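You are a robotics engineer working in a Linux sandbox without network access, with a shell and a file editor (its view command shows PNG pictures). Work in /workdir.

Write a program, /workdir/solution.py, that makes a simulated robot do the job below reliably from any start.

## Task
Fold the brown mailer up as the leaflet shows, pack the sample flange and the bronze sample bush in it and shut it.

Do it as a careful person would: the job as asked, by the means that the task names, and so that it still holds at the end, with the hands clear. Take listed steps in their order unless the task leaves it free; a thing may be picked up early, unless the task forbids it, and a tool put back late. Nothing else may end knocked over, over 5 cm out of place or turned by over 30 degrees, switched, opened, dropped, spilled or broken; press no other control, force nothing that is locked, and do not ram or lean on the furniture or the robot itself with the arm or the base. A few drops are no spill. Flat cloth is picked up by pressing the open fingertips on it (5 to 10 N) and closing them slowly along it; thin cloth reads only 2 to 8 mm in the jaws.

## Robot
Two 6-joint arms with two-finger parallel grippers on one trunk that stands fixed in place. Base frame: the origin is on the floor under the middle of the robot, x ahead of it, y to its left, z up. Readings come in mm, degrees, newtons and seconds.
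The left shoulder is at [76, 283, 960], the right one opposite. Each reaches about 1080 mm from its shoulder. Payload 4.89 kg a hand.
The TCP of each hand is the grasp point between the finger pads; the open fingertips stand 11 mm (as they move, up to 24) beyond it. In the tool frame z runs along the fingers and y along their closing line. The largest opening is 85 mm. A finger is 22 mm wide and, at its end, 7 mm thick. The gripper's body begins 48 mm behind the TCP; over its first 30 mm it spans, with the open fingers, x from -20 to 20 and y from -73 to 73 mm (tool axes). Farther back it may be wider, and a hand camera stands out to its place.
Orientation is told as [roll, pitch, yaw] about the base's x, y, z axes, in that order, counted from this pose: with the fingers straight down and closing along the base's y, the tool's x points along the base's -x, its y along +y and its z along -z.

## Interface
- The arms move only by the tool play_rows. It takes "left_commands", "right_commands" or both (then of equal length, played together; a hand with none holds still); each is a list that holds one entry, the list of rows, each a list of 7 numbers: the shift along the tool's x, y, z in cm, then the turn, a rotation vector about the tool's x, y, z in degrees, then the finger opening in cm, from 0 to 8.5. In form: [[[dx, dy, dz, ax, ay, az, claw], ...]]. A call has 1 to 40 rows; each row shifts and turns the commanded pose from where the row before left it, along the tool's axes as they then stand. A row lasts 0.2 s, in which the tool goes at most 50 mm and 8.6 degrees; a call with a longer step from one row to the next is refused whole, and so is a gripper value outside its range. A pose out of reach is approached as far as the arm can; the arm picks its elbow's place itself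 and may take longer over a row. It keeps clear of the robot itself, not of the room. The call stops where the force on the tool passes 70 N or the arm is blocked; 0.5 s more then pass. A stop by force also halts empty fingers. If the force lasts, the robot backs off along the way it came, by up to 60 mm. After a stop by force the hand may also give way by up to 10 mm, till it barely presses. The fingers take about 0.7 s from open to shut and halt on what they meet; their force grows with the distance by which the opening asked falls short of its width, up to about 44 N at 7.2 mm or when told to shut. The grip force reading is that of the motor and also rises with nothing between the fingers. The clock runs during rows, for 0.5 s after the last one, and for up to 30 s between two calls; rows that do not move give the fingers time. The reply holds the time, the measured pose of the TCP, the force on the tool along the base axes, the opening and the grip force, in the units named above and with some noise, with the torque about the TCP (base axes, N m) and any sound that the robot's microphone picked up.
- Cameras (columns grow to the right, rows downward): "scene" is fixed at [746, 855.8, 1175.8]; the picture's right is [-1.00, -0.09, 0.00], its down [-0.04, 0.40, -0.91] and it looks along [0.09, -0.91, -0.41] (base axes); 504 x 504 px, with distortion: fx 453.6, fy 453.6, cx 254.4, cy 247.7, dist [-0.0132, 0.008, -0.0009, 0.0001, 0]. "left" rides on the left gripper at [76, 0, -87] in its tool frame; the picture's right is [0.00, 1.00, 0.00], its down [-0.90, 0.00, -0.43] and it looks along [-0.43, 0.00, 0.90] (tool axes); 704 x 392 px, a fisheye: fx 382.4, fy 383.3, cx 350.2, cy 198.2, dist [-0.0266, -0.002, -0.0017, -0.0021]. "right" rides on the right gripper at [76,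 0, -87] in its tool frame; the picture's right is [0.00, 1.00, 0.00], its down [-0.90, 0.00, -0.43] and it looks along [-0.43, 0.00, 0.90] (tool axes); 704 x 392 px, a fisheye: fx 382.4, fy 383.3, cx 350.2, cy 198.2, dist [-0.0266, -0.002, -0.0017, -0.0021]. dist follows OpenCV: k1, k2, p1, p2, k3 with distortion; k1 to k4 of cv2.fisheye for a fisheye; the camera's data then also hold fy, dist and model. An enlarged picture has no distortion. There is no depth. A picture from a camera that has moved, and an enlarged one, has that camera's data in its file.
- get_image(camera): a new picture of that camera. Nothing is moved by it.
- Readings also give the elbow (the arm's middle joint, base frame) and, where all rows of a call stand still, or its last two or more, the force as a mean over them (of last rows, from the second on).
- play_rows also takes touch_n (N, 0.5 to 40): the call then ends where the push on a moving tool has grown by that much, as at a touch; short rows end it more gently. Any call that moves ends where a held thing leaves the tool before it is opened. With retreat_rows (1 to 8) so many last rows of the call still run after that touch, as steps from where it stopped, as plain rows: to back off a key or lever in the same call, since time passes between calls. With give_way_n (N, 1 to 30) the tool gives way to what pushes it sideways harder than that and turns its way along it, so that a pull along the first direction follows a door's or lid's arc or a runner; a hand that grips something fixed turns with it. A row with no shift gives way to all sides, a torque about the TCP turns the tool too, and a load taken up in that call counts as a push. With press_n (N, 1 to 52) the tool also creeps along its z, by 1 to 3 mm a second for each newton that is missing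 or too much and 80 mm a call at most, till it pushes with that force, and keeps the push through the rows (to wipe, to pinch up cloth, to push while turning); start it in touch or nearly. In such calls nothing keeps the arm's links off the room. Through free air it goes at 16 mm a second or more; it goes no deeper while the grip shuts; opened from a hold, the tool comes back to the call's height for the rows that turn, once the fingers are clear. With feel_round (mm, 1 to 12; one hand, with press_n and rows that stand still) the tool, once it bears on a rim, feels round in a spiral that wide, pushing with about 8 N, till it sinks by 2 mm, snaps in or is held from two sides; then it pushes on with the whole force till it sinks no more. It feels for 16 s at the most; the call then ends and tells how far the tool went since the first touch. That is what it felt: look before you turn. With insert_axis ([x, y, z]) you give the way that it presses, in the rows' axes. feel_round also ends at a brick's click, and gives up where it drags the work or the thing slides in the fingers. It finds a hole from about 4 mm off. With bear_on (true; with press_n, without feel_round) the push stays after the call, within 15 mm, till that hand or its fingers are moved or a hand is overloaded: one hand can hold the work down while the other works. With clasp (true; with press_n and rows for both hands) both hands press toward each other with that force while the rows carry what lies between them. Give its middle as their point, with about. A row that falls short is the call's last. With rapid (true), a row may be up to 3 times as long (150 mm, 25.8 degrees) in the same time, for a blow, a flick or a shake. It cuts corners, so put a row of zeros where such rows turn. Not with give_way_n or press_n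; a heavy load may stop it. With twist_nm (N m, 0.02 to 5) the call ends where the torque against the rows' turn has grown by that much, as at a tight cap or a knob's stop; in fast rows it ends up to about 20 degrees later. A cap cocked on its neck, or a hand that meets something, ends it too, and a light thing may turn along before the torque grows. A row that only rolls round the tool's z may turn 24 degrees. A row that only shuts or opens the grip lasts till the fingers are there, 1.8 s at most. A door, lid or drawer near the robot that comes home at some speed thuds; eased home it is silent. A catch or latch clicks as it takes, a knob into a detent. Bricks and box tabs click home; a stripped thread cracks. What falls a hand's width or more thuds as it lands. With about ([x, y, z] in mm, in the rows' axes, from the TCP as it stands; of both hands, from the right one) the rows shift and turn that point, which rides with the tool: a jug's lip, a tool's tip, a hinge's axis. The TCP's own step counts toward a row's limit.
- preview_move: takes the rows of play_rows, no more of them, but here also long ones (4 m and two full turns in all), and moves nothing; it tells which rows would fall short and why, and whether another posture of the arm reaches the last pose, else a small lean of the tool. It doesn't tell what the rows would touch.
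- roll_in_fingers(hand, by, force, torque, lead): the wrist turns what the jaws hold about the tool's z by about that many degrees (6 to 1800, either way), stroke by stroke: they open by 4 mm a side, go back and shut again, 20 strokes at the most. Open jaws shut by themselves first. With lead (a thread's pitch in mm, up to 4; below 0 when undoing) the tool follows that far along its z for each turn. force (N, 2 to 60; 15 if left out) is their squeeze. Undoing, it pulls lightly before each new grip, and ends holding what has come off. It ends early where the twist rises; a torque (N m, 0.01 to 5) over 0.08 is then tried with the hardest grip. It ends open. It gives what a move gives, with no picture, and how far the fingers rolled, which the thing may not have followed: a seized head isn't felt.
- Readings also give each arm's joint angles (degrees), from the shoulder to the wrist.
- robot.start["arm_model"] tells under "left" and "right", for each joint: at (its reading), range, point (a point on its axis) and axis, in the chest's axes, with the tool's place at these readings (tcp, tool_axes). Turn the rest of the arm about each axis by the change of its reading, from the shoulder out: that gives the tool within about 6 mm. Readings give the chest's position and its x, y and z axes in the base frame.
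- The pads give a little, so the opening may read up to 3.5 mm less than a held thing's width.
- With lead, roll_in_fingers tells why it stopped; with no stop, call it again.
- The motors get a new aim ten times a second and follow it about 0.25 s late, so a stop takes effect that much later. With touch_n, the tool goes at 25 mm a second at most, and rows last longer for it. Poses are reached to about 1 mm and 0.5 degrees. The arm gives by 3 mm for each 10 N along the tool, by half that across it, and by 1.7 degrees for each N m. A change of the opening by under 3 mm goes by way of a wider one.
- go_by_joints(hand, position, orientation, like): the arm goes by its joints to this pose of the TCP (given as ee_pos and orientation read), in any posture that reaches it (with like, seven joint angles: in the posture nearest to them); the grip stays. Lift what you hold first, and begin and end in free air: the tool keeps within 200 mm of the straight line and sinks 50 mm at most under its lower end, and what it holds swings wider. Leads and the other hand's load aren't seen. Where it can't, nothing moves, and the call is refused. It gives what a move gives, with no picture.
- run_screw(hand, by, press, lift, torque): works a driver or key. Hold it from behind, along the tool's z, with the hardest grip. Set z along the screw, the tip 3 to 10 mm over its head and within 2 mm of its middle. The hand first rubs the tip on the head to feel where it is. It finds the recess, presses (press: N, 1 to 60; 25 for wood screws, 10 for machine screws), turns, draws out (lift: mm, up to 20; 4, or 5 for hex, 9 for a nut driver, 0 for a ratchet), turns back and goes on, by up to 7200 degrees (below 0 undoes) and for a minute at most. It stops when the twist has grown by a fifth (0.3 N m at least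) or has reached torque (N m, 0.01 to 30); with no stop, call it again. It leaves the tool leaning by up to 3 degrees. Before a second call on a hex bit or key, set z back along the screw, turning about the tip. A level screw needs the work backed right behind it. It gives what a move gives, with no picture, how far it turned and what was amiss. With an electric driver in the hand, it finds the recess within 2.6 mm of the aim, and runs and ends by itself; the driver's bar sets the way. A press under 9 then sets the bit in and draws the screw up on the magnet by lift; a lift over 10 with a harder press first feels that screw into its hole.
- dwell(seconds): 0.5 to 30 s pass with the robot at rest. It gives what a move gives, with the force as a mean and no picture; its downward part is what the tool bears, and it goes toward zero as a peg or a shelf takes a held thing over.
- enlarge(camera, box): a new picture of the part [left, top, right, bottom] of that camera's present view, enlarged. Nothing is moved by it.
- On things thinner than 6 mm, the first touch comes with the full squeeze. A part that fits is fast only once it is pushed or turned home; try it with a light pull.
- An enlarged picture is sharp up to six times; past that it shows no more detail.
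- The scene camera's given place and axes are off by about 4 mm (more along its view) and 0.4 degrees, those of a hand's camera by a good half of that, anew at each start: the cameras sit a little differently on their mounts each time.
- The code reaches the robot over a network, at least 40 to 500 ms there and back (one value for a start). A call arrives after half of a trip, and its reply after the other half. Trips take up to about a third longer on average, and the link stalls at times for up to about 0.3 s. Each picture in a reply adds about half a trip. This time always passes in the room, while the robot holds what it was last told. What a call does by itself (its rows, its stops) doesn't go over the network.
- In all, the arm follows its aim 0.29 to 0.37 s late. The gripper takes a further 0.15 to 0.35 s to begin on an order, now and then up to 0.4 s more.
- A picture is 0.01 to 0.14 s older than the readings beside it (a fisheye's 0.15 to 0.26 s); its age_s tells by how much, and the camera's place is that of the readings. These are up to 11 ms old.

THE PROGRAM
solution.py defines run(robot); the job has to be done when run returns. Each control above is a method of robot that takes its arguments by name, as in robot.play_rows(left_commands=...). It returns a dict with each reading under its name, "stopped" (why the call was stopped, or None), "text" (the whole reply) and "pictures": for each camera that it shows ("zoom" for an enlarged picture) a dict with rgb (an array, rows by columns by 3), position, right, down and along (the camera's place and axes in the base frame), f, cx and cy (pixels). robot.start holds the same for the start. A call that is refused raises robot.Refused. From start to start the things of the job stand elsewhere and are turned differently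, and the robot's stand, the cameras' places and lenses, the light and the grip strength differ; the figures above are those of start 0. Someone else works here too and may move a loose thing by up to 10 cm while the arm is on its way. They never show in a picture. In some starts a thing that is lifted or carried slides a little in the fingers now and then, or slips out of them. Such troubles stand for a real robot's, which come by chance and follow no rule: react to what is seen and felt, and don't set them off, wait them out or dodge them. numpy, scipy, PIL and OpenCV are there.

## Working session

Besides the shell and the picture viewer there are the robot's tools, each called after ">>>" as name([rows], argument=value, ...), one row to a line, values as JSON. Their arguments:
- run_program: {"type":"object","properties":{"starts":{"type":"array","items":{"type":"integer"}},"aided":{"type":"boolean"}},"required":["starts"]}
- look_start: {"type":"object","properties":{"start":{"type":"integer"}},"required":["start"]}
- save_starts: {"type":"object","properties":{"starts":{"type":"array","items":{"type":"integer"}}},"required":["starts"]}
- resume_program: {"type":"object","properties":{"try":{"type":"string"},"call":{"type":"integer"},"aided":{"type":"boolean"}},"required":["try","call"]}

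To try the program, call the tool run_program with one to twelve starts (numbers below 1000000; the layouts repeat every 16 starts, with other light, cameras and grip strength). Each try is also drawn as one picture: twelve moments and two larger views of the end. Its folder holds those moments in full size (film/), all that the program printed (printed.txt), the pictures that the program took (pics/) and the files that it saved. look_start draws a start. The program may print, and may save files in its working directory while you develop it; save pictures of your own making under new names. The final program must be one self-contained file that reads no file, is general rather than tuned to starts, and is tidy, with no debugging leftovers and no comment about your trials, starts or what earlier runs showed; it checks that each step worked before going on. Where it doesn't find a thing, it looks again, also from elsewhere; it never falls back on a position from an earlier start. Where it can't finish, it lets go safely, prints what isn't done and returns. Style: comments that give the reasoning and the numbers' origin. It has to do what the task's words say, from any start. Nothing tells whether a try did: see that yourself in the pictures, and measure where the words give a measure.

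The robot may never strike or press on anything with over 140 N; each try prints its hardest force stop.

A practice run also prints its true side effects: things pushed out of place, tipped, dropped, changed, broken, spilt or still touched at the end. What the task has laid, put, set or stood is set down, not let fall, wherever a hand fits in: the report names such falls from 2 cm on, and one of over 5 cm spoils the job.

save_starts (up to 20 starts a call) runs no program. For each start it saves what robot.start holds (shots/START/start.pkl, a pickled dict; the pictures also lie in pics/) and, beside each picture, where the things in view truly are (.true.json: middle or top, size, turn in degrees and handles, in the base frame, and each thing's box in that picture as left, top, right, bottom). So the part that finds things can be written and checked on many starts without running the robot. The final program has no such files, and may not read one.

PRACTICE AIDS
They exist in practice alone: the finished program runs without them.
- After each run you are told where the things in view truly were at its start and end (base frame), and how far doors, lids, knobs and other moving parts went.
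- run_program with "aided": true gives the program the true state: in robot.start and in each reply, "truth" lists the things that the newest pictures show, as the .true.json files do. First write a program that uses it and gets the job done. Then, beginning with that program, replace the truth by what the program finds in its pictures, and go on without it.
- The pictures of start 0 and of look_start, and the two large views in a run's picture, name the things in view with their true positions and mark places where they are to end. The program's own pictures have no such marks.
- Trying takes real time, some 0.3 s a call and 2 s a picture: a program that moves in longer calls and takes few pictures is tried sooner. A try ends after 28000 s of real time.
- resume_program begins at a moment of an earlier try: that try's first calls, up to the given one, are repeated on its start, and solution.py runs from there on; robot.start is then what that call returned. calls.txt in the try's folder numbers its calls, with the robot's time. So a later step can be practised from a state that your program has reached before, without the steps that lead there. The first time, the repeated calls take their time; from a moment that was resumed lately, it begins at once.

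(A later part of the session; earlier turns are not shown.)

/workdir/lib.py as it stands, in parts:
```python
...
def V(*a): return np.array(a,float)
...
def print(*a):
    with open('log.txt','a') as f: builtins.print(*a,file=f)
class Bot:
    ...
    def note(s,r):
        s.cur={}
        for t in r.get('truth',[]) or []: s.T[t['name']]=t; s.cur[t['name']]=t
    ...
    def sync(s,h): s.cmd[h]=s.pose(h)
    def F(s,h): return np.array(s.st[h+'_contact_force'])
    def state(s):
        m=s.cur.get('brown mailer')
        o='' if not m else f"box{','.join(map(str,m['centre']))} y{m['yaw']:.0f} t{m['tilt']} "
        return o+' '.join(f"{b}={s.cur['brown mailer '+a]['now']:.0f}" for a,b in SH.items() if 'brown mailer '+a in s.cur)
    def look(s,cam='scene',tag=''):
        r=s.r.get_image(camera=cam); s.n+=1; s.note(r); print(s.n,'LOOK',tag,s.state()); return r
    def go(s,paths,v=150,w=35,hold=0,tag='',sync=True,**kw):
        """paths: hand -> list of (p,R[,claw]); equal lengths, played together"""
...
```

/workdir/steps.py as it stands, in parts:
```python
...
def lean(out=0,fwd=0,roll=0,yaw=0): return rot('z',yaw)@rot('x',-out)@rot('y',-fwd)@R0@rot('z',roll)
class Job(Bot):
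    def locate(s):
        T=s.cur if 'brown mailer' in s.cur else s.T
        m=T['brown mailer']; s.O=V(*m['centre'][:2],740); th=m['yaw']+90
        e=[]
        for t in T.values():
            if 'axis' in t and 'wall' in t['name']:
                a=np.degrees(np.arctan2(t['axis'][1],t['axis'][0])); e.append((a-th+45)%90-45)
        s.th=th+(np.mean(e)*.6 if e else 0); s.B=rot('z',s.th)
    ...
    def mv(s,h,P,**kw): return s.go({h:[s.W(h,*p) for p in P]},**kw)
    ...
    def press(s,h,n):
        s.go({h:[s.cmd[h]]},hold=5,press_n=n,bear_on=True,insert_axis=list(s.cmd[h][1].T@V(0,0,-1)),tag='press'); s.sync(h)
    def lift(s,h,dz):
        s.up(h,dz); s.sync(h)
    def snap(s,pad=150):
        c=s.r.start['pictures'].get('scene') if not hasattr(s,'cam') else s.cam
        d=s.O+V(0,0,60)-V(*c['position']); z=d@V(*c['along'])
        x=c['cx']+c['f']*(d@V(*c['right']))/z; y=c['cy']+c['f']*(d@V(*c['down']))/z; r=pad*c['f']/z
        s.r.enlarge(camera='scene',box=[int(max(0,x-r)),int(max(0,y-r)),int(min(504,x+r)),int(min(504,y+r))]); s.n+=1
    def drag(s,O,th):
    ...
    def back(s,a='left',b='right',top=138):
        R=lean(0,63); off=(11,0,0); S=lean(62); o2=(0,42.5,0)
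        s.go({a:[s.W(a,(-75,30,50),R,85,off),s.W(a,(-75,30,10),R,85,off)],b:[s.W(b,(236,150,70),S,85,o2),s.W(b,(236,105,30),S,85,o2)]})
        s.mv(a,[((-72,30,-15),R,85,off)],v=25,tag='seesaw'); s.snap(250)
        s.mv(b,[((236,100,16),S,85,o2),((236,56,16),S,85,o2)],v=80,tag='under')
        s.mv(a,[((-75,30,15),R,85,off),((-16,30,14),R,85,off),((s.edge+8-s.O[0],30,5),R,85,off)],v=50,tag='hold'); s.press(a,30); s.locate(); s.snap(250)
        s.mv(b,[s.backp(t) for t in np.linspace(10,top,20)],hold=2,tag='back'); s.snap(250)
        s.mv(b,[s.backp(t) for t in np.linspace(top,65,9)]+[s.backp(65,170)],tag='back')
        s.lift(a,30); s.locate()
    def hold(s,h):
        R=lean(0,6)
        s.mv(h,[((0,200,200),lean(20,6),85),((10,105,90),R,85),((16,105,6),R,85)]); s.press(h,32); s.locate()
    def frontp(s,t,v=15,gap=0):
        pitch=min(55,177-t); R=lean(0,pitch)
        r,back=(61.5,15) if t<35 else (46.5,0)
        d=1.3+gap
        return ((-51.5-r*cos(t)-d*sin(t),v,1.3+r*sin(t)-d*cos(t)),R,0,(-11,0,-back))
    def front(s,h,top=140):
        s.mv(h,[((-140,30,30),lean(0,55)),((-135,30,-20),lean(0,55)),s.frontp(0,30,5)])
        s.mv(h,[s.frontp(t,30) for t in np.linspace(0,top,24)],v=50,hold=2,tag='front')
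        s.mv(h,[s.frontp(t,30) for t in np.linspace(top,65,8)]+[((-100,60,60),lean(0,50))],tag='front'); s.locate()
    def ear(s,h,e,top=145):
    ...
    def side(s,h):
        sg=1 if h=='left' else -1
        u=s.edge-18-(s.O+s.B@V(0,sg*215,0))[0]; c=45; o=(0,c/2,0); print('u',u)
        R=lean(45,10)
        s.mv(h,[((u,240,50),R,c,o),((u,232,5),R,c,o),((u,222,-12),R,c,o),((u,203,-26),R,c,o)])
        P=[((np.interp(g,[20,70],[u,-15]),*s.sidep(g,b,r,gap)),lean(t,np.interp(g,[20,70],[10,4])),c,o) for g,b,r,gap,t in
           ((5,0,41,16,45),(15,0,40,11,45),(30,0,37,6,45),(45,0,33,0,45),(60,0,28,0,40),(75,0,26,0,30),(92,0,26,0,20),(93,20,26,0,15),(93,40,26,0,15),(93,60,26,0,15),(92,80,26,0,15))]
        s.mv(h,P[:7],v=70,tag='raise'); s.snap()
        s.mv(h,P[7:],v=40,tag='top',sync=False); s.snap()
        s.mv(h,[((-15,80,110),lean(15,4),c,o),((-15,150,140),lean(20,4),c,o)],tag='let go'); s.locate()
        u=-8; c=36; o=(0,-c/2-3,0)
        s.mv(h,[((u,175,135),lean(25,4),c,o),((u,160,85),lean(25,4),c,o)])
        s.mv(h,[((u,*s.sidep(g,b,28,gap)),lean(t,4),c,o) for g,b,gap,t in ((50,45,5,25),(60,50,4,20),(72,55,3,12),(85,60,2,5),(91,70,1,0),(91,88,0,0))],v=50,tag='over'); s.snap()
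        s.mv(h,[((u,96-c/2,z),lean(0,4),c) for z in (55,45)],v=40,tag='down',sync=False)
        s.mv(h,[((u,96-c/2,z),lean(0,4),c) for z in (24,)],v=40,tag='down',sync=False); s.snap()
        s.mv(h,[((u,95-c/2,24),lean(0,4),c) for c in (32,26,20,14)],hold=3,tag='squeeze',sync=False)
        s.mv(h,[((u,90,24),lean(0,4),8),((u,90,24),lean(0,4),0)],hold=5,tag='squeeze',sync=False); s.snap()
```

```bash
cd /workdir && ./L; ./Z 3
```

```text
/workdir/runs/015_start11
1 t=3 l e-0,-1,-0 F0.2,0.6,0.1 o0 | rF-1,-0,0 box740,-13,741.0 y-88 t0 F=0 B=-0 lfe=-0 rfe=-0 lbe=0 lo=-0 lt=-0 li=-0 ro=-0 rt=-0 ri=-0 lw=0 
2 edge t=7 l e-21,1,-1 F-0.4,-0.2,1.3 o0 | rF-0,-0,-0 stopped in row 15 (left hand): the force on the tool changed by as muc 
edge 220 610.0
3 t=9 l e1,0,-0 F0.6,1,-0.3 o0 | rF0,-0,-0 rbe=0 
4 t=11 lF-0,-0,-1 | r e0,-0,-0 F0,0.2,0.5 o0 
5 edge t=15 lF1,-0,1 | r e-21,0,0 F-0.6,-0.1,-0.5 o0 stopped in row 14 (right hand): the force on the tool changed by as mu 
edge -220 610.1
6 t=17 lF0,-0,1 | r e-0,-0,1 F1.1,-0.5,-0.2 o0 
7 t=19 l e-1,1,2 F0.8,-1,0.0 o0 | r e-0,1,-1 F0.3,0.4,-0.3 o0 lw=0 rw=0 
8 drag t=24 l e1,-0,-3 F2.5,0.7,5.9 o0 | r e2,2,-3 F2.2,-1.6,6.0 o0 box653,-2,741.0 y-89 F=0 B=0 lfe=0 rfe=0 lt=0 rt=0 
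9 t=26 l e-1,1,-2 F0.3,0.5,0.1 o0 | r e-0,0,-3 F0.5,-0.1,0.3 o0 box652,-2,742.0 
10 t=27 l e1,-1,1 F-0.2,1.2,-0.4 o0 | r e-1,-1,0 F-0.4,0.5,0.4 o0 lw=0 rw=0 
11 drag t=30 l e1,-1,-3 F2.1,0.1,6.7 o0 | r e1,1,-3 F3,-0.2,6.3 o0 box632,0,741.0 y-90 
12 t=32 l e-1,0,-4 F-0.3,-0.9,0.4 o0 | r e-1,0,-3 F0,-0.8,0.6 o0 box631,0,742.0 ro=0 
13 t=35 l e1,-1,-1 F-1.5,-0.1,-0.4 o85 | r e0,-2,1 F-0.4,0.5,0.9 o85 F=0 B=-0 lid=0 tk=0 
14 seesaw t=37 l e-0,-0,1 F0,-0.7,1.6 o85 | rF1,0,0 box629,0,748.0 t19 F=-0 B=-1 lbe=0 lo=0 
16 under t=39 lF-1,-0,1 | r e-0,1,-1 F-0.2,0.2,0.3 o85 ro=-0 lid=-0 lw=0 tk=-0 
17 hold t=42 l e-1,2,-0 F-0.3,1.3,0.1 o85 | rF0,1,-0 box629,0,744.0 t7 li=-0 tk=0 
18 press t=44 l e-1,2,-3 F-2,5.5,28.0 o86 | rF-1,-0,-1 box629,0,741.0 t0 B=6 ro=0 lid=4 
20 back t=49 lF-34,1,28 | r e1,-2,0 F0.1,-0.1,1.2 o85 box611,-2,746.0 y-91 t63 B=72 rbe=0 lid=7 lw=0 rw=2 tk=-27 
22 back t=55 lF-35,2,29 | r e-1,2,-3 F0.1,-0.2,0.0 o85 box611,-2,745.0 B=36 rfe=0 li=-0 lid=2 
23 t=56 l e1,-1,-21 F0,0,0.2 o85 | rF-1,-0,0 box602,-2,740.0 y-93 t8 F=-2 B=26 ro=-0 lid=-1 rw=1 
24 t=60 lF-0,0,-1 | r e-2,-0,1 F0,0.2,0.1 o85 rfe=0 rt=0 ri=-0 
25 press t=62 lF1,-0,1 | r e-0,1,-4 F-10,-1.2,32.0 o86 box602,-2,741.0 t6 F=-3 rt=1 
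26 t=65 l e-32,1,53 F-0.2,-0.4,0.6 o0 | rF-10,-1,32 F=-2 lid=-1 ["left hand out of reach, approached as far as the arm can: row 7 (row 7: the arm would meet the robot's body; short by 26.0 mm and 0.0 degrees)"]
27 front t=66 l e-119,6,-1 F-0.2,0.3,-1.7 o0 | rF-11,-0,33 ["left hand out of reach, approached as far as the arm can: row 1 (row 1: the arm would meet the robot's body; short by 10.0 mm and 0.0 degrees)"]
28 front t=70 l e2,2,-0 F-0.7,0.6,0.5 o0 | rF-11,-2,31 
29 t=74 l e-2,-1,-0 F0.1,0.6,0.6 o0 | rF-10,-0,33 li=-0 
30 ear t=79 l e2,1,2 F-0.3,0.5,-0.4 o0 | rF-10,-0,31 box603,-2,741.0 lbe=0 
31 ear free t=82 l e-0,-1,-0 F0.7,-0.6,-0.3 o0 | rF-9,-1,32 rw=1 
32 t=85 l e5,11,3 F8.8,26.5,4.4 o0 | rF-8,-6,31 box604,-5,741.0 y-94 t4 B=27 lbe=2 lw=0 
33 ear t=90 l e-1,1,-1 F-0.1,-0.5,-0.3 o0 | rF-9,-7,30 t6 B=28 lfe=0 lbe=27 rt=2 
34 ear free t=94 l e2,-0,0 F0.9,-0.7,0.2 o0 | rF-9,-6,31 rw=1 
35 LOOK box604,-5,741.0 y-94 t6 B=28 lfe=0 rfe=0 lbe=27 rbe=0 lo=0 lt=0 li=-0 ro=-0 rt=2 ri=-0 rw=1
u -27.03462024515352
36 t=96 l e-2,-0,1 F-0.1,0.1,-0.1 o45 | rF-9,-3,33 
37 raise t=100 l e1,0,-1 F-1.4,0.5,-0.7 o45 | rF-6,-5,32 F=-1 B=25 lbe=86 lo=87 lt=8 li=6 
39 top t=103 l e1,0,0 F0,0.5,1.6 o45 | rF-6,-5,32 lfe=0 lbe=117 lo=114 lt=5 li=4 
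41 let go t=105 l e-1,-1,-2 F-0.7,0.7,-0.4 o45 | rF-7,-5,32 lbe=59 lo=56 lt=1 li=1 rw=1 
42 t=107 l e2,1,2 F1.3,1.3,3.7 o36 | rF-7,-3,32 lo=24 lt=27 li=32 
43 over t=111 l e0,1,1 F1.4,-1,4.5 o36 | rF-7,-4,31 lfe=0 lbe=99 lo=98 lt=29 li=56 
45 down t=113 l e-0,1,2 F0.3,-1,3.2 o36 | rF-5,-5,32 F=-1 lt=64 li=63 
46 down t=114 l e-0,1,0 F-0.1,0.2,1.3 o36 | rF-5,-4,32 lbe=87 lo=87 lt=89 li=58 
48 squeeze t=117 l e-1,-0,0 F-0.5,-5.1,0.9 o17 | rF-6,-4,31 lbe=88 lo=88 lt=80 li=89 
49 squeeze t=120 l e-1,1,1 F-0.2,-1.9,3.0 o9 | rF-6,-3,32 lbe=89 lo=89 lt=73 li=108 
8
```

```bash
cd /workdir
python3 - <<'E'
s=open('steps.py').read()
s=s.replace("R=lean(0,63); off","R=lean(0,62); off").replace("((-75,30,15),R,85,off),((-16,30,14),R,85,off),((s.edge+8-s.O[0],30,5),R,85,off)","((-90,30,15),R,85,off),((-30,30,14),R,85,off),((s.edge+18-s.O[0],30,5),R,85,off)")
s=s.replace("(-75,30,50)","(-92,30,50)").replace("(-75,30,10)","(-92,30,10)").replace("((-72,30,-15),","((-90,30,-13),")
s=s.replace('''    def frontp(s''','''    def slide(s,h,dx):
        s.lift(h,6); p,R=s.cmd[h]
        s.go({h:[(p,R)]*5+[(p+V(dx/.8,0,0),R)]},v=50,press_n=10,insert_axis=list(R.T@V(0,0,-1)),hold=1,tag='slide'); s.sync(h)
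        s.press(h,30); s.locate()
    def frontp(s''')
s=s.replace("[((u,175,135),lean(25,4),c,o),((u,160,85),lean(25,4),c,o)]","[((u,195,135),lean(35,4),c,o),((u,185,75),lean(35,4),c,o)]")
open('steps.py','w').write(s)
E
cat > solution.py <<'E'
import sys; sys.path.insert(0,'/workdir')
from steps import *
def run(robot):
    s=Job(robot); s.locate()
    s.edge=610
    s.drag(s.O+(V(s.edge+48,0,740)-s.O)/.8,0)
    s.back()
    s.hold('right'); s.front('left')
    s.ear('left',-1); s.ear('left',1); s.slide('right',s.edge+20-s.O[0]); s.look()
    s.side('left')
    s.mv('left',[((-8,90,24),lean(0,4),30),((-8,90,90),lean(0,4),30)],v=50); s.snap(); s.look('left')
E
```

```text
(no output)
```

>>> run_program(starts=[11], aided=true)

```text
start 11: the program ran to its end; ended at 115 s after 47 calls; force stops 0; side effects: pk box is still touched; pk box right side is still touched; pk box right roll is still touched; picture: runs/016_start11/film.png
truly, at the start (base frame, mm): brown mailer middle [740.0, -13.0, 741.0], turned -88.0 degrees; sample flange middle [878.0, -215.0, 748.0], turned -1.0 degrees; brown mailer inside top [744.0, -12.0, 743.0], turned -88.0 degrees; bronze sample bush middle [758.0, 258.0, 748.0], turned 38.0 degrees; brown mailer right front ear middle [664.0, -128.0, 741.0], turned to -0.0 degrees (shut 90.0, open 0.0); brown mailer right inner wall middle [747.0, -203.0, 741.0], turned to -0.0 degrees (shut 90.0, open 0.0); brown mailer right wall top middle [746.0, -170.0, 741.0], turned to -0.0 degrees (shut 90.0, open 0.0); brown mailer right outer wall middle [745.0, -136.0, 741.0], turned to -0.0 degrees (shut 90.0, open 0.0); brown mailer front wall middle [659.0, -16.0, 741.0], turned to 0.0 degrees (shut 90.0,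 open 0.0); brown mailer right back ear middle [825.0, -122.0, 741.0], turned to 0.0 degrees (shut 90.0, open 0.0); brown mailer left inner wall middle [733.0, 178.0, 741.0], turned to -0.0 degrees (shut 90.0, open 0.0); brown mailer left wall top middle [734.0, 145.0, 741.0], turned to -0.0 degrees (shut 90.0, open 0.0); brown mailer left front ear middle [656.0, 97.0, 741.0], turned to -0.0 degrees (shut 90.0, open 0.0); brown mailer left outer wall middle [736.0, 111.0, 741.0], turned to -0.0 degrees (shut 90.0, open 0.0); brown mailer back wall middle [822.0, -9.0, 741.0], turned to -0.0 degrees (shut 90.0, open 0.0); brown mailer right lid wing middle [907.0, -111.0, 741.0], turned to 0.0 degrees (shut 90.0, open 0.0)
truly, at the end (base frame, mm): brown mailer middle [630.0, 5.0, 741.0], turned -91.0 degrees; sample flange middle [878.0, -215.0, 748.0], turned -1.0 degrees; brown mailer inside top [634.0, 5.0, 743.0], turned -91.0 degrees; bronze sample bush middle [758.0, 258.0, 748.0], turned 38.0 degrees; brown mailer right outer wall middle [627.0, -119.0, 741.0], turned to -0.1 degrees (shut 90.0, open 0.0); brown mailer left inner wall middle [632.0, 111.0, 810.0], turned to 69.9 degrees (shut 90.0, open 0.0); brown mailer right wall top middle [626.0, -153.0, 741.0], turned to 0.8 degrees (shut 90.0, open 0.0); brown mailer right back ear middle [693.0, -109.0, 767.0], turned to 0.0 degrees (shut 90.0, open 0.0); brown mailer left wall top middle [633.0, 137.0, 793.0], turned to 31.1 degrees (shut 90.0, open 0.0); brown mailer right front ear middle [563.0, -106.0, 768.0], turned to -1.0 degrees (shut 90.0, open 0.0); brown mailer right inner wall middle [625.0, -186.0, 742.0], turned to -0.0 degrees (shut 90.0, open 0.0); brown mailer left front ear middle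 [588.0, 103.0, 777.0], turned to 70.8 degrees (shut 90.0, open 0.0); brown mailer left outer wall middle [632.0, 117.0, 766.0], turned to 51.4 degrees (shut 90.0, open 0.0); brown mailer left back ear middle [679.0, 101.0, 777.0], turned to 70.9 degrees (shut 90.0, open 0.0); brown mailer left lid wing middle [739.0, 107.0, 838.0], turned to 0.0 degrees (shut 90.0, open 0.0); brown mailer back wall middle [696.0, 3.0, 768.0], turned to 60.4 degrees (shut 90.0, open 0.0)
truly, parts that move: brown mailer right front ear turns from 90 (shut) to 0 (open) degrees: -0 at the start, -5.1 to -0 on the way, -1 at the end; brown mailer right inner wall turns from 90 (shut) to 0 (open) degrees: -0 at the start, -0 to -0 on the way, -0 at the end; brown mailer right wall top turns from 90 (shut) to 0 (open) degrees: -0 at the start, -0 to 0.8 on the way, 0.8 at the end; brown mailer right outer wall turns from 90 (shut) to 0 (open) degrees: -0 at the start, -0.1 to -0 on the way, -0.1 at the end; brown mailer front wall turns from 90 (shut) to 0 (open) degrees: 0 at the start, -3.6 to 137.4 on the way, 64.9 at the end; brown mailer right back ear turns from 90 (shut) to 0 (open) degrees: 0 at the start, 0 to 0 on the way, 0 at the end; brown mailer left inner wall turns from 90 (shut) to 0 (open) degrees: -0 at the start, -0 to 123.1 on the way, 69.9 at the end; brown mailer left wall top turns from 90 (shut) to 0 (open) degrees: -0 at the start, -0 to 60.4 on the way, 31.1 at the end
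```

```bash
cd /workdir && ./L; ./Z 3
```

```text
/workdir/runs/016_start11
1 t=4 l e0,-0,0 F0.4,-0.2,0.2 o0 | r e-0,1,0 F0.3,0.4,-0.1 o0 box740,-13,741.0 y-88 t0 lfe=-0 rfe=-0 lbe=0 rbe=0 lo=-0 lt=-0 li=-0 ro=-0 rt=-0 ri=-0 lw=0 rw=0 
2 drag t=9 l e2,-1,-3 F1.7,0.5,5.7 o0 | r e1,1,-3 F1.5,-0.8,3.9 o0 box660,1,741.0 y-89 F=0 B=-0 lfe=0 rfe=0 lt=0 rt=0 
3 t=10 l e-1,0,-3 F0.8,0.1,0.4 o0 | r e-0,-0,-2 F-1,0.2,0.7 o0 box659,1,742.0 
4 t=13 l e-1,-1,-0 F0.6,0.1,-0.2 o85 | r e0,-1,1 F1.2,0.2,0.4 o85 lid=0 rw=0 tk=-0 
5 seesaw t=15 l e1,1,1 F-0.3,-0.6,1.9 o85 | rF0,0,0 box656,1,757.0 y-90 t19 F=-3 lo=0 ro=0 
7 under t=17 lF-1,-1,1 | r e-1,0,-0 F-0.1,-0.2,-0.5 o85 box657,2,757.0 y-89 t18 F=-4 B=-1 lid=-1 lw=0 
8 hold t=20 l e0,-3,-0 F0.1,-0.3,-0.1 o85 | rF0,0,1 box660,2,747.0 t6 F=-1 lbe=0 lo=-0 li=-0 lid=-0 
9 press t=22 l e-0,-1,-3 F1.9,-3.5,29.8 o86 | rF1,-0,-0 box660,2,741.0 t0 B=6 lo=0 lid=4 tk=0 
11 back t=27 lF1,-3,31 | r e-1,-0,2 F-0.1,0.1,0.6 o85 box660,3,741.0 B=132 rbe=0 lid=9 lw=0 tk=2 
13 back t=32 lF1,-4,30 | r e1,2,-2 F-0.6,0.5,0.5 o85 B=65 li=-0 ro=0 lid=1 
14 t=33 l e-1,2,-14 F-0.1,0.2,-0.2 o85 | rF0,0,0 lw=0 
15 t=37 lF0,0,-0 | r e1,-2,-1 F0.1,0.6,0.6 o85 rbe=0 rt=0 ri=-0 
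16 press t=39 lF1,-1,-1 | r e1,-0,-3 F-5.6,-3.3,33.0 o86 box659,3,741.0 ro=-0 rt=1 
17 t=41 l e0,-0,4 F0.1,-0.8,0.4 o0 | rF-5,-3,33 lid=1 
18 front t=47 l e-0,-1,0 F-5.7,-1.8,4.3 o0 | rF-2,-3,31 box661,4,741.0 F=137 B=64 lfe=-5 rfe=-5 lbe=0 
19 front t=52 l e1,-1,-1 F-0.4,-0.2,0.2 o0 | rF-2,-2,31 F=72 lfe=-1 rfe=-1 lid=1 
20 t=55 l e-1,1,-1 F-0.2,-0.4,0.5 o0 | rF-2,-2,30 li=-0 
21 ear t=60 l e2,1,-1 F-0.3,0.3,0.2 o0 | rF-2,-2,31 F=70 lfe=136 lbe=0 
22 ear free t=64 l e-1,-0,1 F0.3,0.4,-0.3 o0 | rF-2,-2,31 lfe=71 rw=0 
23 t=67 l e-1,1,-2 F-0.7,-0.4,0.0 o0 | rF-2,-1,31 lw=0 
24 ear t=73 l e1,0,2 F-0.5,1.4,-0.6 o0 | rF-3,-1,32 B=61 lfe=71 lbe=136 
25 ear free t=76 l e-0,-0,-0 F0.2,0.8,-0.1 o0 | rF-2,-2,30 lbe=71 rw=0 
26 t=77 lF-0,-1,-0 | r e1,0,-6 F1.7,0.5,17.0 o86 
27 slide t=80 lF-0,-1,1 | r e-0,-2,-0 F2.4,0.7,8.2 o86 box630,5,741.0 y-91 B=59 
28 press t=82 lF1,1,1 | r e-0,0,-0 F-3,-0.8,29.9 o86 
29 LOOK box630,5,741.0 y-91 t0 B=59 lfe=71 rfe=-1 lbe=71 rbe=0 lo=0 lt=0 li=-0 ro=-0 rt=1 ri=-0 rw=0
u -43.36926452115381
30 t=84 l e1,-1,-0 F-0.7,0.1,-0.6 o45 | rF-3,-1,30 F=69 
31 raise t=90 l e-2,1,-1 F-1.7,-0.1,-0.3 o45 | rF-3,-1,29 B=58 lfe=89 lbe=88 lo=88 lt=6 li=5 
33 top t=92 l e-0,-0,2 F-1.3,1,3.3 o46 | rF-3,-1,29 F=65 lfe=109 lbe=106 lo=98 lt=56 li=13 
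35 let go t=94 l e-1,-1,0 F-0.6,0,-0.1 o45 | rF-4,-2,30 lfe=71 lo=51 lt=25 li=1 rw=0 
36 t=96 l e-2,1,-2 F-0.3,-0.7,-0.8 o36 | rF-2,-0,30 
37 over t=101 l e1,0,3 F-1,0.5,3.0 o36 | rF-3,-1,29 lfe=96 lbe=96 lo=92 lt=59 li=25 
39 down t=103 l e1,-0,4 F0.5,-0.7,3.9 o38 | rF-3,-1,29 lfe=94 lbe=94 lo=91 lt=60 li=67 
40 down t=105 l e1,-1,2 F-1.4,2.9,2.1 o36 | rF-3,-2,30 lfe=90 lbe=91 lo=90 lt=54 li=93 
42 squeeze t=108 l e0,-2,2 F1,-4.7,0.6 o18 | rF-3,-1,29 B=59 lfe=89 lbe=90 lt=52 li=115 
43 squeeze t=110 l e0,-1,2 F2.6,-3.8,-0.1 o12 | rF-3,-1,30 B=60 lfe=90 li=123 
45 t=114 l e1,-0,1 F0.3,1.1,0.8 o30 | rF-2,-1,29 lfe=71 lbe=71 lo=51 lt=31 li=70 lw=0 
47 LOOK box630,5,741.0 y-91 t0 B=60 lfe=71 rfe=-1 lbe=71 rbe=0 lo=51 lt=31 li=70 ro=-0 rt=1 ri=-0 lw=0
9
```

View /workdir/v/z.png

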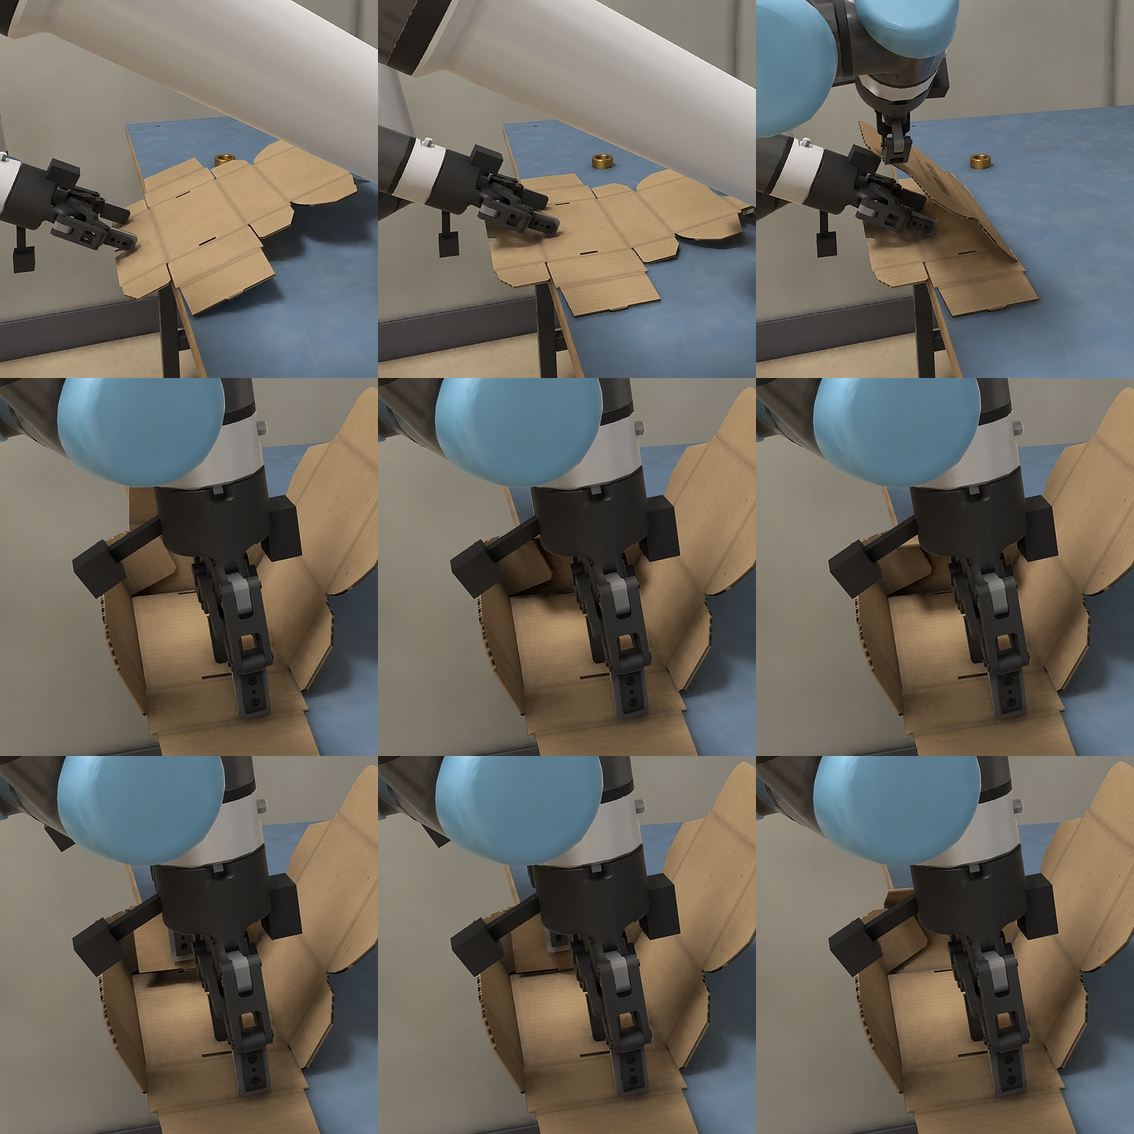

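```bash
cd /workdir
sed -i "s/ o{s.st\[h+'_opening'\]:.0f}\"/ o{s.st[h+'_opening']:.1f} g{s.st[h+'_grasp_force']:.0f}\"/" lib.py
cat >> steps.py <<'E'
    def square(s,h):
        s.lift(h,90)
        R=lean(0,20); o=(-11,0,0)
        s.mv(h,[((-100,40,85),R,0,o),((-92,0,50),R,0,o)])
        s.mv(h,[((-52,0,52),R,0,o)],v=30,hold=2,tag='sq front'); s.snap()
        R=lean(60,-25); o=(11,0,0)
        s.mv(h,[((-80,0,55),lean(0,20),0,(-11,0,0)),((-80,100,110),lean(20,10),0),((0,190,90),lean(50),0),((110,180,60),R,0,o),((100,55,42),R,0,o)],tag='round')
        s.mv(h,[((82,55,42),R,0,o),((66,55,48),lean(60,-16,0,-6),0,o),((52,55,50),lean(60,-5,0,-8),0,o)],v=30,hold=2,tag='sq back'); s.snap()
        s.mv(h,[((90,55,50),lean(60,-20),0,o),((100,180,60),lean(60,-20),0,o)],tag='away')
E
python3 - <<'E'
s=open('steps.py').read()
s=s.replace("c=s.r.start['pictures'].get('scene') if not hasattr(s,'cam') else s.cam","if not hasattr(s,'cam'): s.cam=s.look()['pictures']['scene']\n        c=s.cam")
open('steps.py','w').write(s)
E
cat > solution.py <<'E'
import sys; sys.path.insert(0,'/workdir')
from steps import *
def run(robot):
    s=Job(robot); s.look(); s.locate(); h='left'; u=-8
    s.edge=610
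    s.mv(h,[((u,94.5-c/2,24),lean(0,4),c) for c in (32,26,20,14)]+[((u,90,24),lean(0,4),7.5)],hold=5,tag='squeeze',sync=False)
    s.square('right')
    for n in (15,30,45): s.press(h,n)
    s.snap()
    s.mv('left',[((-8,90,24),lean(0,4),30),((-8,90,90),lean(0,4),30)],v=50); s.snap(); s.look('left')
E
```

```text
(no output)
```

>>> resume_program(try="016_start11", call=40, aided=true)

```text
start 11: the program ran to its end; ended at 136 s after 19 calls; force stops 0; side effects: pk box left side is still touched; pk box left roll is still touched; pk box left inner is still touched; picture: runs/017_start11/film.png
truly, at the start (base frame, mm): brown mailer middle [740.0, -13.0, 741.0], turned -88.0 degrees; sample flange middle [878.0, -215.0, 748.0], turned -1.0 degrees; brown mailer inside top [744.0, -12.0, 743.0], turned -88.0 degrees; bronze sample bush middle [758.0, 258.0, 748.0], turned 38.0 degrees; brown mailer right front ear middle [664.0, -128.0, 741.0], turned to -0.0 degrees (shut 90.0, open 0.0); brown mailer right inner wall middle [747.0, -203.0, 741.0], turned to -0.0 degrees (shut 90.0, open 0.0); brown mailer right wall top middle [746.0, -170.0, 741.0], turned to -0.0 degrees (shut 90.0, open 0.0); brown mailer right outer wall middle [745.0, -136.0, 741.0], turned to -0.0 degrees (shut 90.0, open 0.0); brown mailer front wall middle [659.0, -16.0, 741.0], turned to 0.0 degrees (shut 90.0, open 0.0); brown mailer right back ear middle [825.0, -122.0, 741.0], turned to 0.0 degrees (shut 90.0, open 0.0); brown mailer left inner wall middle [733.0, 178.0, 741.0], turned to -0.0 degrees (shut 90.0, open 0.0); brown mailer left wall top middle [734.0, 145.0, 741.0], turned to -0.0 degrees (shut 90.0, open 0.0); brown mailer left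 front ear middle [656.0, 97.0, 741.0], turned to -0.0 degrees (shut 90.0, open 0.0); brown mailer left outer wall middle [736.0, 111.0, 741.0], turned to -0.0 degrees (shut 90.0, open 0.0); brown mailer back wall middle [822.0, -9.0, 741.0], turned to -0.0 degrees (shut 90.0, open 0.0); brown mailer right lid wing middle [907.0, -111.0, 741.0], turned to 0.0 degrees (shut 90.0, open 0.0)
truly, at the end (base frame, mm): brown mailer middle [624.0, 18.0, 791.0], turned -91.0 degrees; sample flange middle [878.0, -215.0, 748.0], turned -1.0 degrees; brown mailer inside top [629.0, 18.0, 791.0], turned -91.0 degrees; bronze sample bush middle [758.0, 258.0, 748.0], turned 38.0 degrees; brown mailer left outer wall middle [636.0, 105.0, 835.0], turned to 89.5 degrees (shut 90.0, open 0.0); brown mailer left inner wall middle [638.0, 88.0, 840.0], turned to 114.6 degrees (shut 90.0, open 0.0); brown mailer left front ear middle [596.0, 100.0, 853.0], turned to 89.2 degrees (shut 90.0, open 0.0); brown mailer left wall top middle [646.0, 97.0, 866.0], turned to 44.3 degrees (shut 90.0, open 0.0); brown mailer left back ear middle [681.0, 102.0, 826.0], turned to 89.2 degrees (shut 90.0, open 0.0); brown mailer front wall middle [572.0, 11.0, 836.0], turned to 65.4 degrees (shut 90.0, open 0.0); brown mailer right lid wing middle [751.0, -98.0, 833.0], turned to 1.1 degrees (shut 90.0, open 0.0); brown mailer right back ear middle [691.0, -95.0, 775.0], turned to 0.0 degrees (shut 90.0, open 0.0); brown mailer back wall middle [696.0, 15.0, 796.0], turned to 61.3 degrees (shut 90.0, open 0.0); brown mailer right inner wall middle [620.0, -170.0, 760.0], turned to 0.4 degrees (shut 90.0, open 0.0); brown mailer left lid wing middle [756.0, 107.0, 868.0], turned to 0.0 degrees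 (shut 90.0, open 0.0); brown mailer right wall top middle [620.0, -138.0, 764.0], turned to 0.6 degrees (shut 90.0, open 0.0)
truly, parts that move: brown mailer right front ear turns from 90 (shut) to 0 (open) degrees: -0 at the start, -5.1 to -0 on the way, -1 at the end; brown mailer right inner wall turns from 90 (shut) to 0 (open) degrees: -0 at the start, -0 to 0.4 on the way, 0.4 at the end; brown mailer right wall top turns from 90 (shut) to 0 (open) degrees: -0 at the start, -0 to 0.7 on the way, 0.6 at the end; brown mailer right outer wall turns from 90 (shut) to 0 (open) degrees: -0 at the start, -0.1 to 0.1 on the way, 0.1 at the end; brown mailer front wall turns from 90 (shut) to 0 (open) degrees: 0 at the start, -3.6 to 137.4 on the way, 65.4 at the end; brown mailer right back ear turns from 90 (shut) to 0 (open) degrees: 0 at the start, 0 to 0 on the way, 0 at the end; brown mailer left inner wall turns from 90 (shut) to 0 (open) degrees: -0 at the start, -0 to 122.9 on the way, 114.6 at the end; brown mailer left wall top turns from 90 (shut) to 0 (open) degrees: -0 at the start, -0 to 60.4 on the way, 44.3 at the end
```

```bash
cd /workdir && ./L; ./Z 4
```

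```text
/workdir/runs/017_start11
1 LOOK box630,5,741.0 y-91 t0 F=65 B=58 lfe=90 rfe=-1 lbe=91 rbe=0 lo=90 lt=53 li=93 ro=-0 rt=1 ri=-0
2 squeeze t=108 l e0,-3,1 F1.7,-11,1.2 o16.4 g18 | rF-2,0,29 box630,5,741.0 y-91 t0 F=65 B=59 lfe=89 rfe=-1 lbe=90 rbe=0 lo=90 lt=52 li=116 ro=-0 rt=1 ri=-0 
3 t=109 lF0,0,0 | r e-2,0,-76 F1.4,-0.5,-0.3 o85.2 g0 box629,7,742.0 y-92 B=60 lfe=90 li=122 ro=0 stopped in row 3 (right hand): the held thing left the tool; the comma 
4 t=110 lF1,0,0 | r e-0,0,-3 F-0.2,-0.2,-0.6 o85.2 g0 rw=0 
5 t=113 lF0,-1,0 | r e2,-0,3 F0.5,-0.3,-1.0 o0.1 g21 lid=-0 lw=0 
6 sq front t=115 lF13,7,0 | r e-5,-2,-1 F-12,-7.6,2.5 o0.1 g18 box643,10,742.0 y-86 B=61 lt=53 
7 LOOK box643,10,742.0 y-86 t0 F=65 B=61 lfe=90 rfe=-1 lbe=90 lo=90 lt=53 li=122 ro=0 rt=1 lid=-0 lw=0
9 round t=121 lF0,-0,1 | r e-1,-0,-1 F1,-0.4,-0.3 o0.1 g20 box630,6,742.0 y-91 t1 rbe=0 rw=0 tk=1 
10 sq back t=124 lF-4,3,2 | r e1,-1,1 F3.3,-3.1,-0.1 o0.1 g20 box617,5,744.0 y-101 t5 lt=57 ro=0 lid=12 rw=1 
12 away t=127 lF0,1,3 | r e-2,-0,0 F-0.5,-0.2,-0.2 o0.1 g20 box632,6,744.0 y-92 B=62 lt=53 rt=1 ri=-0 
13 press t=129 l e2,-0,-0 F2.8,0.5,13.6 o12.2 g17 | rF0,-1,1 box632,6,742.0 t1 
14 press t=131 l e1,-0,-5 F-0.2,2.3,24.8 o12.2 g16 | rF-0,1,-0 box632,6,741.0 t0 lt=54 
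15 press t=133 l e0,1,-16 F-2.5,6.2,37.6 o11.7 g15 | rF-0,0,-1 box633,7,741.0 y-91 li=123 
17 t=136 l e-2,0,-19 F-0.3,-0.6,-0.3 o30.0 g2 | rF0,1,-1 box624,18,791.0 t20 B=61 lfe=89 lbe=89 lt=44 li=115 ri=0 
19 LOOK box624,18,791.0 y-91 t20 F=65 B=61 lfe=89 lbe=89 rbe=0 lo=90 lt=44 li=115 rt=1 ri=0 lw=0 rw=1
4
```

```bash
cd /workdir
cat > solution.py <<'E'
import sys; sys.path.insert(0,'/workdir')
from steps import *
def run(robot):
    s=Job(robot); s.look(); s.locate(); h='left'
    s.edge=610
    def cyc(top,wait=0):
        s.mv(h,[s.frontp(t,30) for t in np.linspace(60,top,12)],v=70,hold=2,tag=f'to{top}')
        if wait: s.st=robot.dwell(seconds=wait); s.note(s.st); print('dwell',s.F(h),s.state())
        if top>150: s.snap()
        s.mv(h,[s.frontp(t,30) for t in np.linspace(top,55,10)],hold=3,tag='rest'); s.locate()
    s.mv(h,[s.frontp(55,30)])
    cyc(138,20); cyc(150); cyc(160); cyc(170); cyc(180)
    s.st=robot.dwell(seconds=20); s.note(s.st); print('dwell',s.state())
    R=lean(35,0)
    s.mv(h,[((-90,60,100),R),((-10,60,90),R),((-10,50,48),R)])
    for a in (75,65,55):
        s.mv(h,[((-50.2-55/np.tan(np.radians(a)),50,48),R,0,(11,0,0))],v=40,hold=3,tag=f'back{a}')
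        s.mv(h,[((-10,50,48),R)],hold=3,tag='rest')
    s.mv(h,[((-10,60,90),R),((-100,60,100),R),s.frontp(50,30)])
    cyc(95); cyc(110); cyc(135)
E
```

```text
(no output)
```

>>> resume_program(try="016_start11", call=19, aided=true)

```text
start 11: the program ran to its end; ended at 181 s after 32 calls; force stops 0; side effects: pk box is still touched; pk box right side is still touched; picture: runs/018_start11/film.png
truly, at the start (base frame, mm): brown mailer middle [740.0, -13.0, 741.0], turned -88.0 degrees; sample flange middle [878.0, -215.0, 748.0], turned -1.0 degrees; brown mailer inside top [744.0, -12.0, 743.0], turned -88.0 degrees; bronze sample bush middle [758.0, 258.0, 748.0], turned 38.0 degrees; brown mailer right front ear middle [664.0, -128.0, 741.0], turned to -0.0 degrees (shut 90.0, open 0.0); brown mailer right inner wall middle [747.0, -203.0, 741.0], turned to -0.0 degrees (shut 90.0, open 0.0); brown mailer right wall top middle [746.0, -170.0, 741.0], turned to -0.0 degrees (shut 90.0, open 0.0); brown mailer right outer wall middle [745.0, -136.0, 741.0], turned to -0.0 degrees (shut 90.0, open 0.0); brown mailer front wall middle [659.0, -16.0, 741.0], turned to 0.0 degrees (shut 90.0, open 0.0); brown mailer right back ear middle [825.0, -122.0, 741.0], turned to 0.0 degrees (shut 90.0, open 0.0); brown mailer left inner wall middle [733.0, 178.0, 741.0], turned to -0.0 degrees (shut 90.0, open 0.0); brown mailer left wall top middle [734.0, 145.0, 741.0], turned to -0.0 degrees (shut 90.0, open 0.0); brown mailer left front ear middle [656.0, 97.0, 741.0], turned to -0.0 degrees (shut 90.0, open 0.0); brown mailer left outer wall middle [736.0, 111.0, 741.0], turned to -0.0 degrees (shut 90.0, open 0.0); brown mailer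 back wall middle [822.0, -9.0, 741.0], turned to -0.0 degrees (shut 90.0, open 0.0); brown mailer right lid wing middle [907.0, -111.0, 741.0], turned to 0.0 degrees (shut 90.0, open 0.0)
truly, at the end (base frame, mm): brown mailer middle [663.0, 4.0, 741.0], turned -90.0 degrees; sample flange middle [878.0, -215.0, 748.0], turned -1.0 degrees; brown mailer inside top [667.0, 4.0, 743.0], turned -90.0 degrees; bronze sample bush middle [758.0, 258.0, 748.0], turned 38.0 degrees; brown mailer right outer wall middle [664.0, -120.0, 741.0], turned to -0.1 degrees (shut 90.0, open 0.0); brown mailer right back ear middle [728.0, -108.0, 768.0], turned to 0.0 degrees (shut 90.0, open 0.0); brown mailer right wall top middle [664.0, -154.0, 741.0], turned to 0.9 degrees (shut 90.0, open 0.0); brown mailer front wall middle [613.0, 4.0, 772.0], turned to 92.6 degrees (shut 90.0, open 0.0); brown mailer right front ear middle [601.0, -105.0, 771.0], turned to -33.7 degrees (shut 90.0, open 0.0); brown mailer right inner wall middle [664.0, -186.0, 742.0], turned to -0.0 degrees (shut 90.0, open 0.0); brown mailer left front ear middle [600.0, 113.0, 771.0], turned to -33.7 degrees (shut 90.0, open 0.0); brown mailer back wall middle [729.0, 5.0, 769.0], turned to 63.6 degrees (shut 90.0, open 0.0); brown mailer right lid wing middle [764.0, -99.0, 841.0], turned to 0.0 degrees (shut 90.0, open 0.0); brown mailer left outer wall middle [663.0, 128.0, 742.0], turned to 0.5 degrees (shut 90.0, open 0.0); brown mailer lid middle [764.0, 5.0, 841.0], turned to 0.9 degrees (shut 90.0, open 0.0); brown mailer left wall top middle [663.0, 162.0, 742.0], turned to 0.2 degrees (shut 90.0, open 0.0)
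truly, parts that move: brown mailer right front ear turns from 90 (shut) to 0 (open) degrees: -0 at the start, -65.1 to -0 on the way, -33.7 at the end; brown mailer right inner wall turns from 90 (shut) to 0 (open) degrees: -0 at the start, -0 to -0 on the way, -0 at the end; brown mailer right wall top turns from 90 (shut) to 0 (open) degrees: -0 at the start, -0 to 0.9 on the way, 0.9 at the end; brown mailer right outer wall turns from 90 (shut) to 0 (open) degrees: -0 at the start, -0.1 to -0 on the way, -0.1 at the end; brown mailer front wall turns from 90 (shut) to 0 (open) degrees: 0 at the start, -3.6 to 157.2 on the way, 92.6 at the end; brown mailer right back ear turns from 90 (shut) to 0 (open) degrees: 0 at the start, 0 to 0 on the way, 0 at the end; brown mailer left inner wall turns from 90 (shut) to 0 (open) degrees: -0 at the start, -0 to -0 on the way, -0 at the end; brown mailer left wall top turns from 90 (shut) to 0 (open) degrees: -0 at the start, -0 to 0.5 on the way, 0.2 at the end
```

```bash
cd /workdir && ./L; ./Z 3
```

```text
/workdir/runs/018_start11
1 LOOK box661,4,741.0 y-89 t0 F=72 B=64 lfe=-1 rfe=-1 rbe=0 lo=0 lt=0 ro=-0 rt=1 ri=-0 lid=1 rw=0
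2 t=53 l e-1,1,-1 F-0.5,-0.1,0.4 o0.0 g22 | rF-3,-2,31 box661,4,741.0 y-89 t0 F=72 B=64 lfe=-1 rfe=-1 rbe=0 lo=0 lt=0 ro=-0 rt=1 ri=-0 lid=1 rw=0 
3 to138 t=57 l e1,1,0 F-6.5,-0.5,3.1 o0.0 g18 | rF-1,-1,31 F=138 lfe=-6 rfe=-6 lbe=0 
dwell [-4.1 -0.6 2.9] box662,4,741.0 y-89 t0 F=138 B=64 lfe=-6 rfe=-6 lbe=0 rbe=0 lo=0 lt=0 ro=-0 rt=1 ri=-0 rw=0
4 rest t=81 l e2,0,-0 F-0.2,-0.6,-0.1 o0.0 g23 | rF-0,-1,31 box662,4,741.0 F=82 lfe=-1 rfe=-1 lid=1 
5 to150 t=86 l e-2,-1,4 F-7.8,1.2,7.5 o0.0 g18 | rF3,-2,31 box663,4,741.0 y-90 F=144 lfe=-19 rfe=-19 lbe=0 
6 rest t=89 l e-1,-0,0 F0.8,0.6,-0.6 o0.0 g23 | rF0,-2,32 F=84 lfe=-6 rfe=-6 lid=1 
7 to160 t=94 l e-1,0,5 F-9.6,2.9,12.5 o0.0 g18 | rF4,-1,31 box664,4,741.0 F=153 lfe=-50 rfe=-50 lbe=0 lo=1 
8 LOOK box664,4,741.0 y-90 t0 F=153 B=64 lfe=-51 rfe=-51 lbe=0 rbe=0 lo=1 lt=0 ro=-0 rt=1 ri=-0 rw=0
10 rest t=98 l e0,0,-1 F0.1,0.6,-1.3 o0.0 g23 | rF2,-1,32 F=88 lfe=-24 rfe=-24 lid=1 
11 to170 t=103 l e-4,-0,11 F-14.2,1.7,21.1 o0.0 g18 | rF5,-0,30 F=155 lfe=-57 rfe=-57 lbe=0 
13 rest t=107 l e1,-0,0 F-0.6,0.6,0.6 o0.0 g23 | rF0,-1,33 F=90 lfe=-28 rfe=-28 lid=1 
14 to180 t=112 l e-3,-0,17 F-20.1,4.8,39.9 o0.0 g19 | rF6,-1,31 box665,4,741.0 F=157 lfe=-65 rfe=-65 lbe=0 
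16 rest t=116 l e-1,-0,0 F0.4,-0.3,-0.6 o0.0 g23 | rF4,-1,33 F=93 lfe=-34 rfe=-34 lo=0 lt=0 
dwell box664,4,741.0 y-90 t0 F=93 B=64 lfe=-34 rfe=-34 rbe=0 lo=0 lt=0 ro=-0 rt=1 ri=-0 lid=1 rw=0
17 t=140 l e1,1,0 F0.6,0.1,0.2 o0.0 g22 | rF1,-1,33 box664,4,741.0 lbe=0 lw=0 
18 back75 t=144 l e-1,-1,-1 F0.7,-0.2,1.2 o0.0 g22 | rF1,-0,33 F=72 rw=0 
19 rest t=146 l e-1,0,1 F-1.2,1,0.1 o0.0 g23 | rF1,-1,32 F=74 lw=0 
20 back65 t=148 l e1,0,-2 F1.1,0.6,-0.3 o0.0 g22 | rF1,-0,31 F=61 rw=0 
21 rest t=150 l e-2,1,1 F0,0.2,0.1 o0.0 g23 | rF1,-1,33 F=74 
22 back55 t=154 l e1,-1,1 F1.1,-0.5,-0.3 o0.0 g22 | rF0,-1,33 F=51 
23 rest t=156 l e-0,-0,0 F-0.4,-0.3,0.0 o0.0 g22 | rF0,-0,33 F=74 lw=0 
24 t=160 l e-0,0,-1 F0.6,0.8,0.7 o0.0 g23 | rF1,0,32 lid=1 rw=0 
25 to95 t=163 l e-0,0,1 F0,0.3,0.2 o0.0 g18 | rF0,-1,33 F=97 
26 rest t=166 l e1,0,-1 F-0.9,-0.1,0.1 o0.0 g23 | rF1,0,32 F=93 
27 to110 t=170 l e-0,1,1 F-0.6,-0.6,0.8 o0.0 g18 | rF0,-1,32 box663,4,741.0 F=110 lbe=0 
28 rest t=173 l e-0,-1,-1 F-0.1,-0.2,0.0 o0.0 g23 | rF0,-1,32 F=93 lid=1 
29 to135 t=177 l e0,1,1 F-1,1,0.4 o0.0 g18 | rF0,-1,33 F=134 lbe=0 
30 rest t=181 l e-0,-1,1 F-0.1,0.2,-0.7 o0.0 g22 | rF0,-0,32 F=93 lid=1 
3
```

```bash
cd /workdir
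cat > solution.py <<'E'
import sys; sys.path.insert(0,'/workdir')
from steps import *
def run(robot):
    s=Job(robot); s.look(); s.locate(); h='left'
    s.edge=610
    R=lean(35,0)
    def low():
        s.mv(h,[((-90,60,100),R),((-10,60,90),R),((-10,50,48),R),((-90,50,42),R,0,(11,0,0)),((-20,50,48),R)],v=100,hold=3,tag='LOW')
        s.mv(h,[((-10,60,90),R),((-110,60,100),R),s.frontp(45,30)])
    def cyc(top,wait=0):
        s.mv(h,[s.frontp(t,30) for t in np.linspace(50,top,12)],v=70,hold=2,tag=f'to{top}')
        for w in wait: s.st=robot.dwell(seconds=w); s.note(s.st); print('dwell',s.F(h))
        s.mv(h,[s.frontp(t,30) for t in np.linspace(top,55,10)],hold=3,tag='HIGH'); s.locate()
    low(); cyc(100,[1]); cyc(134,[]); low(); cyc(134,[]); low(); cyc(134,[]); low(); cyc(134,[5,5]); low(); cyc(134,[30,30]); low()
E
```

```text
(no output)
```

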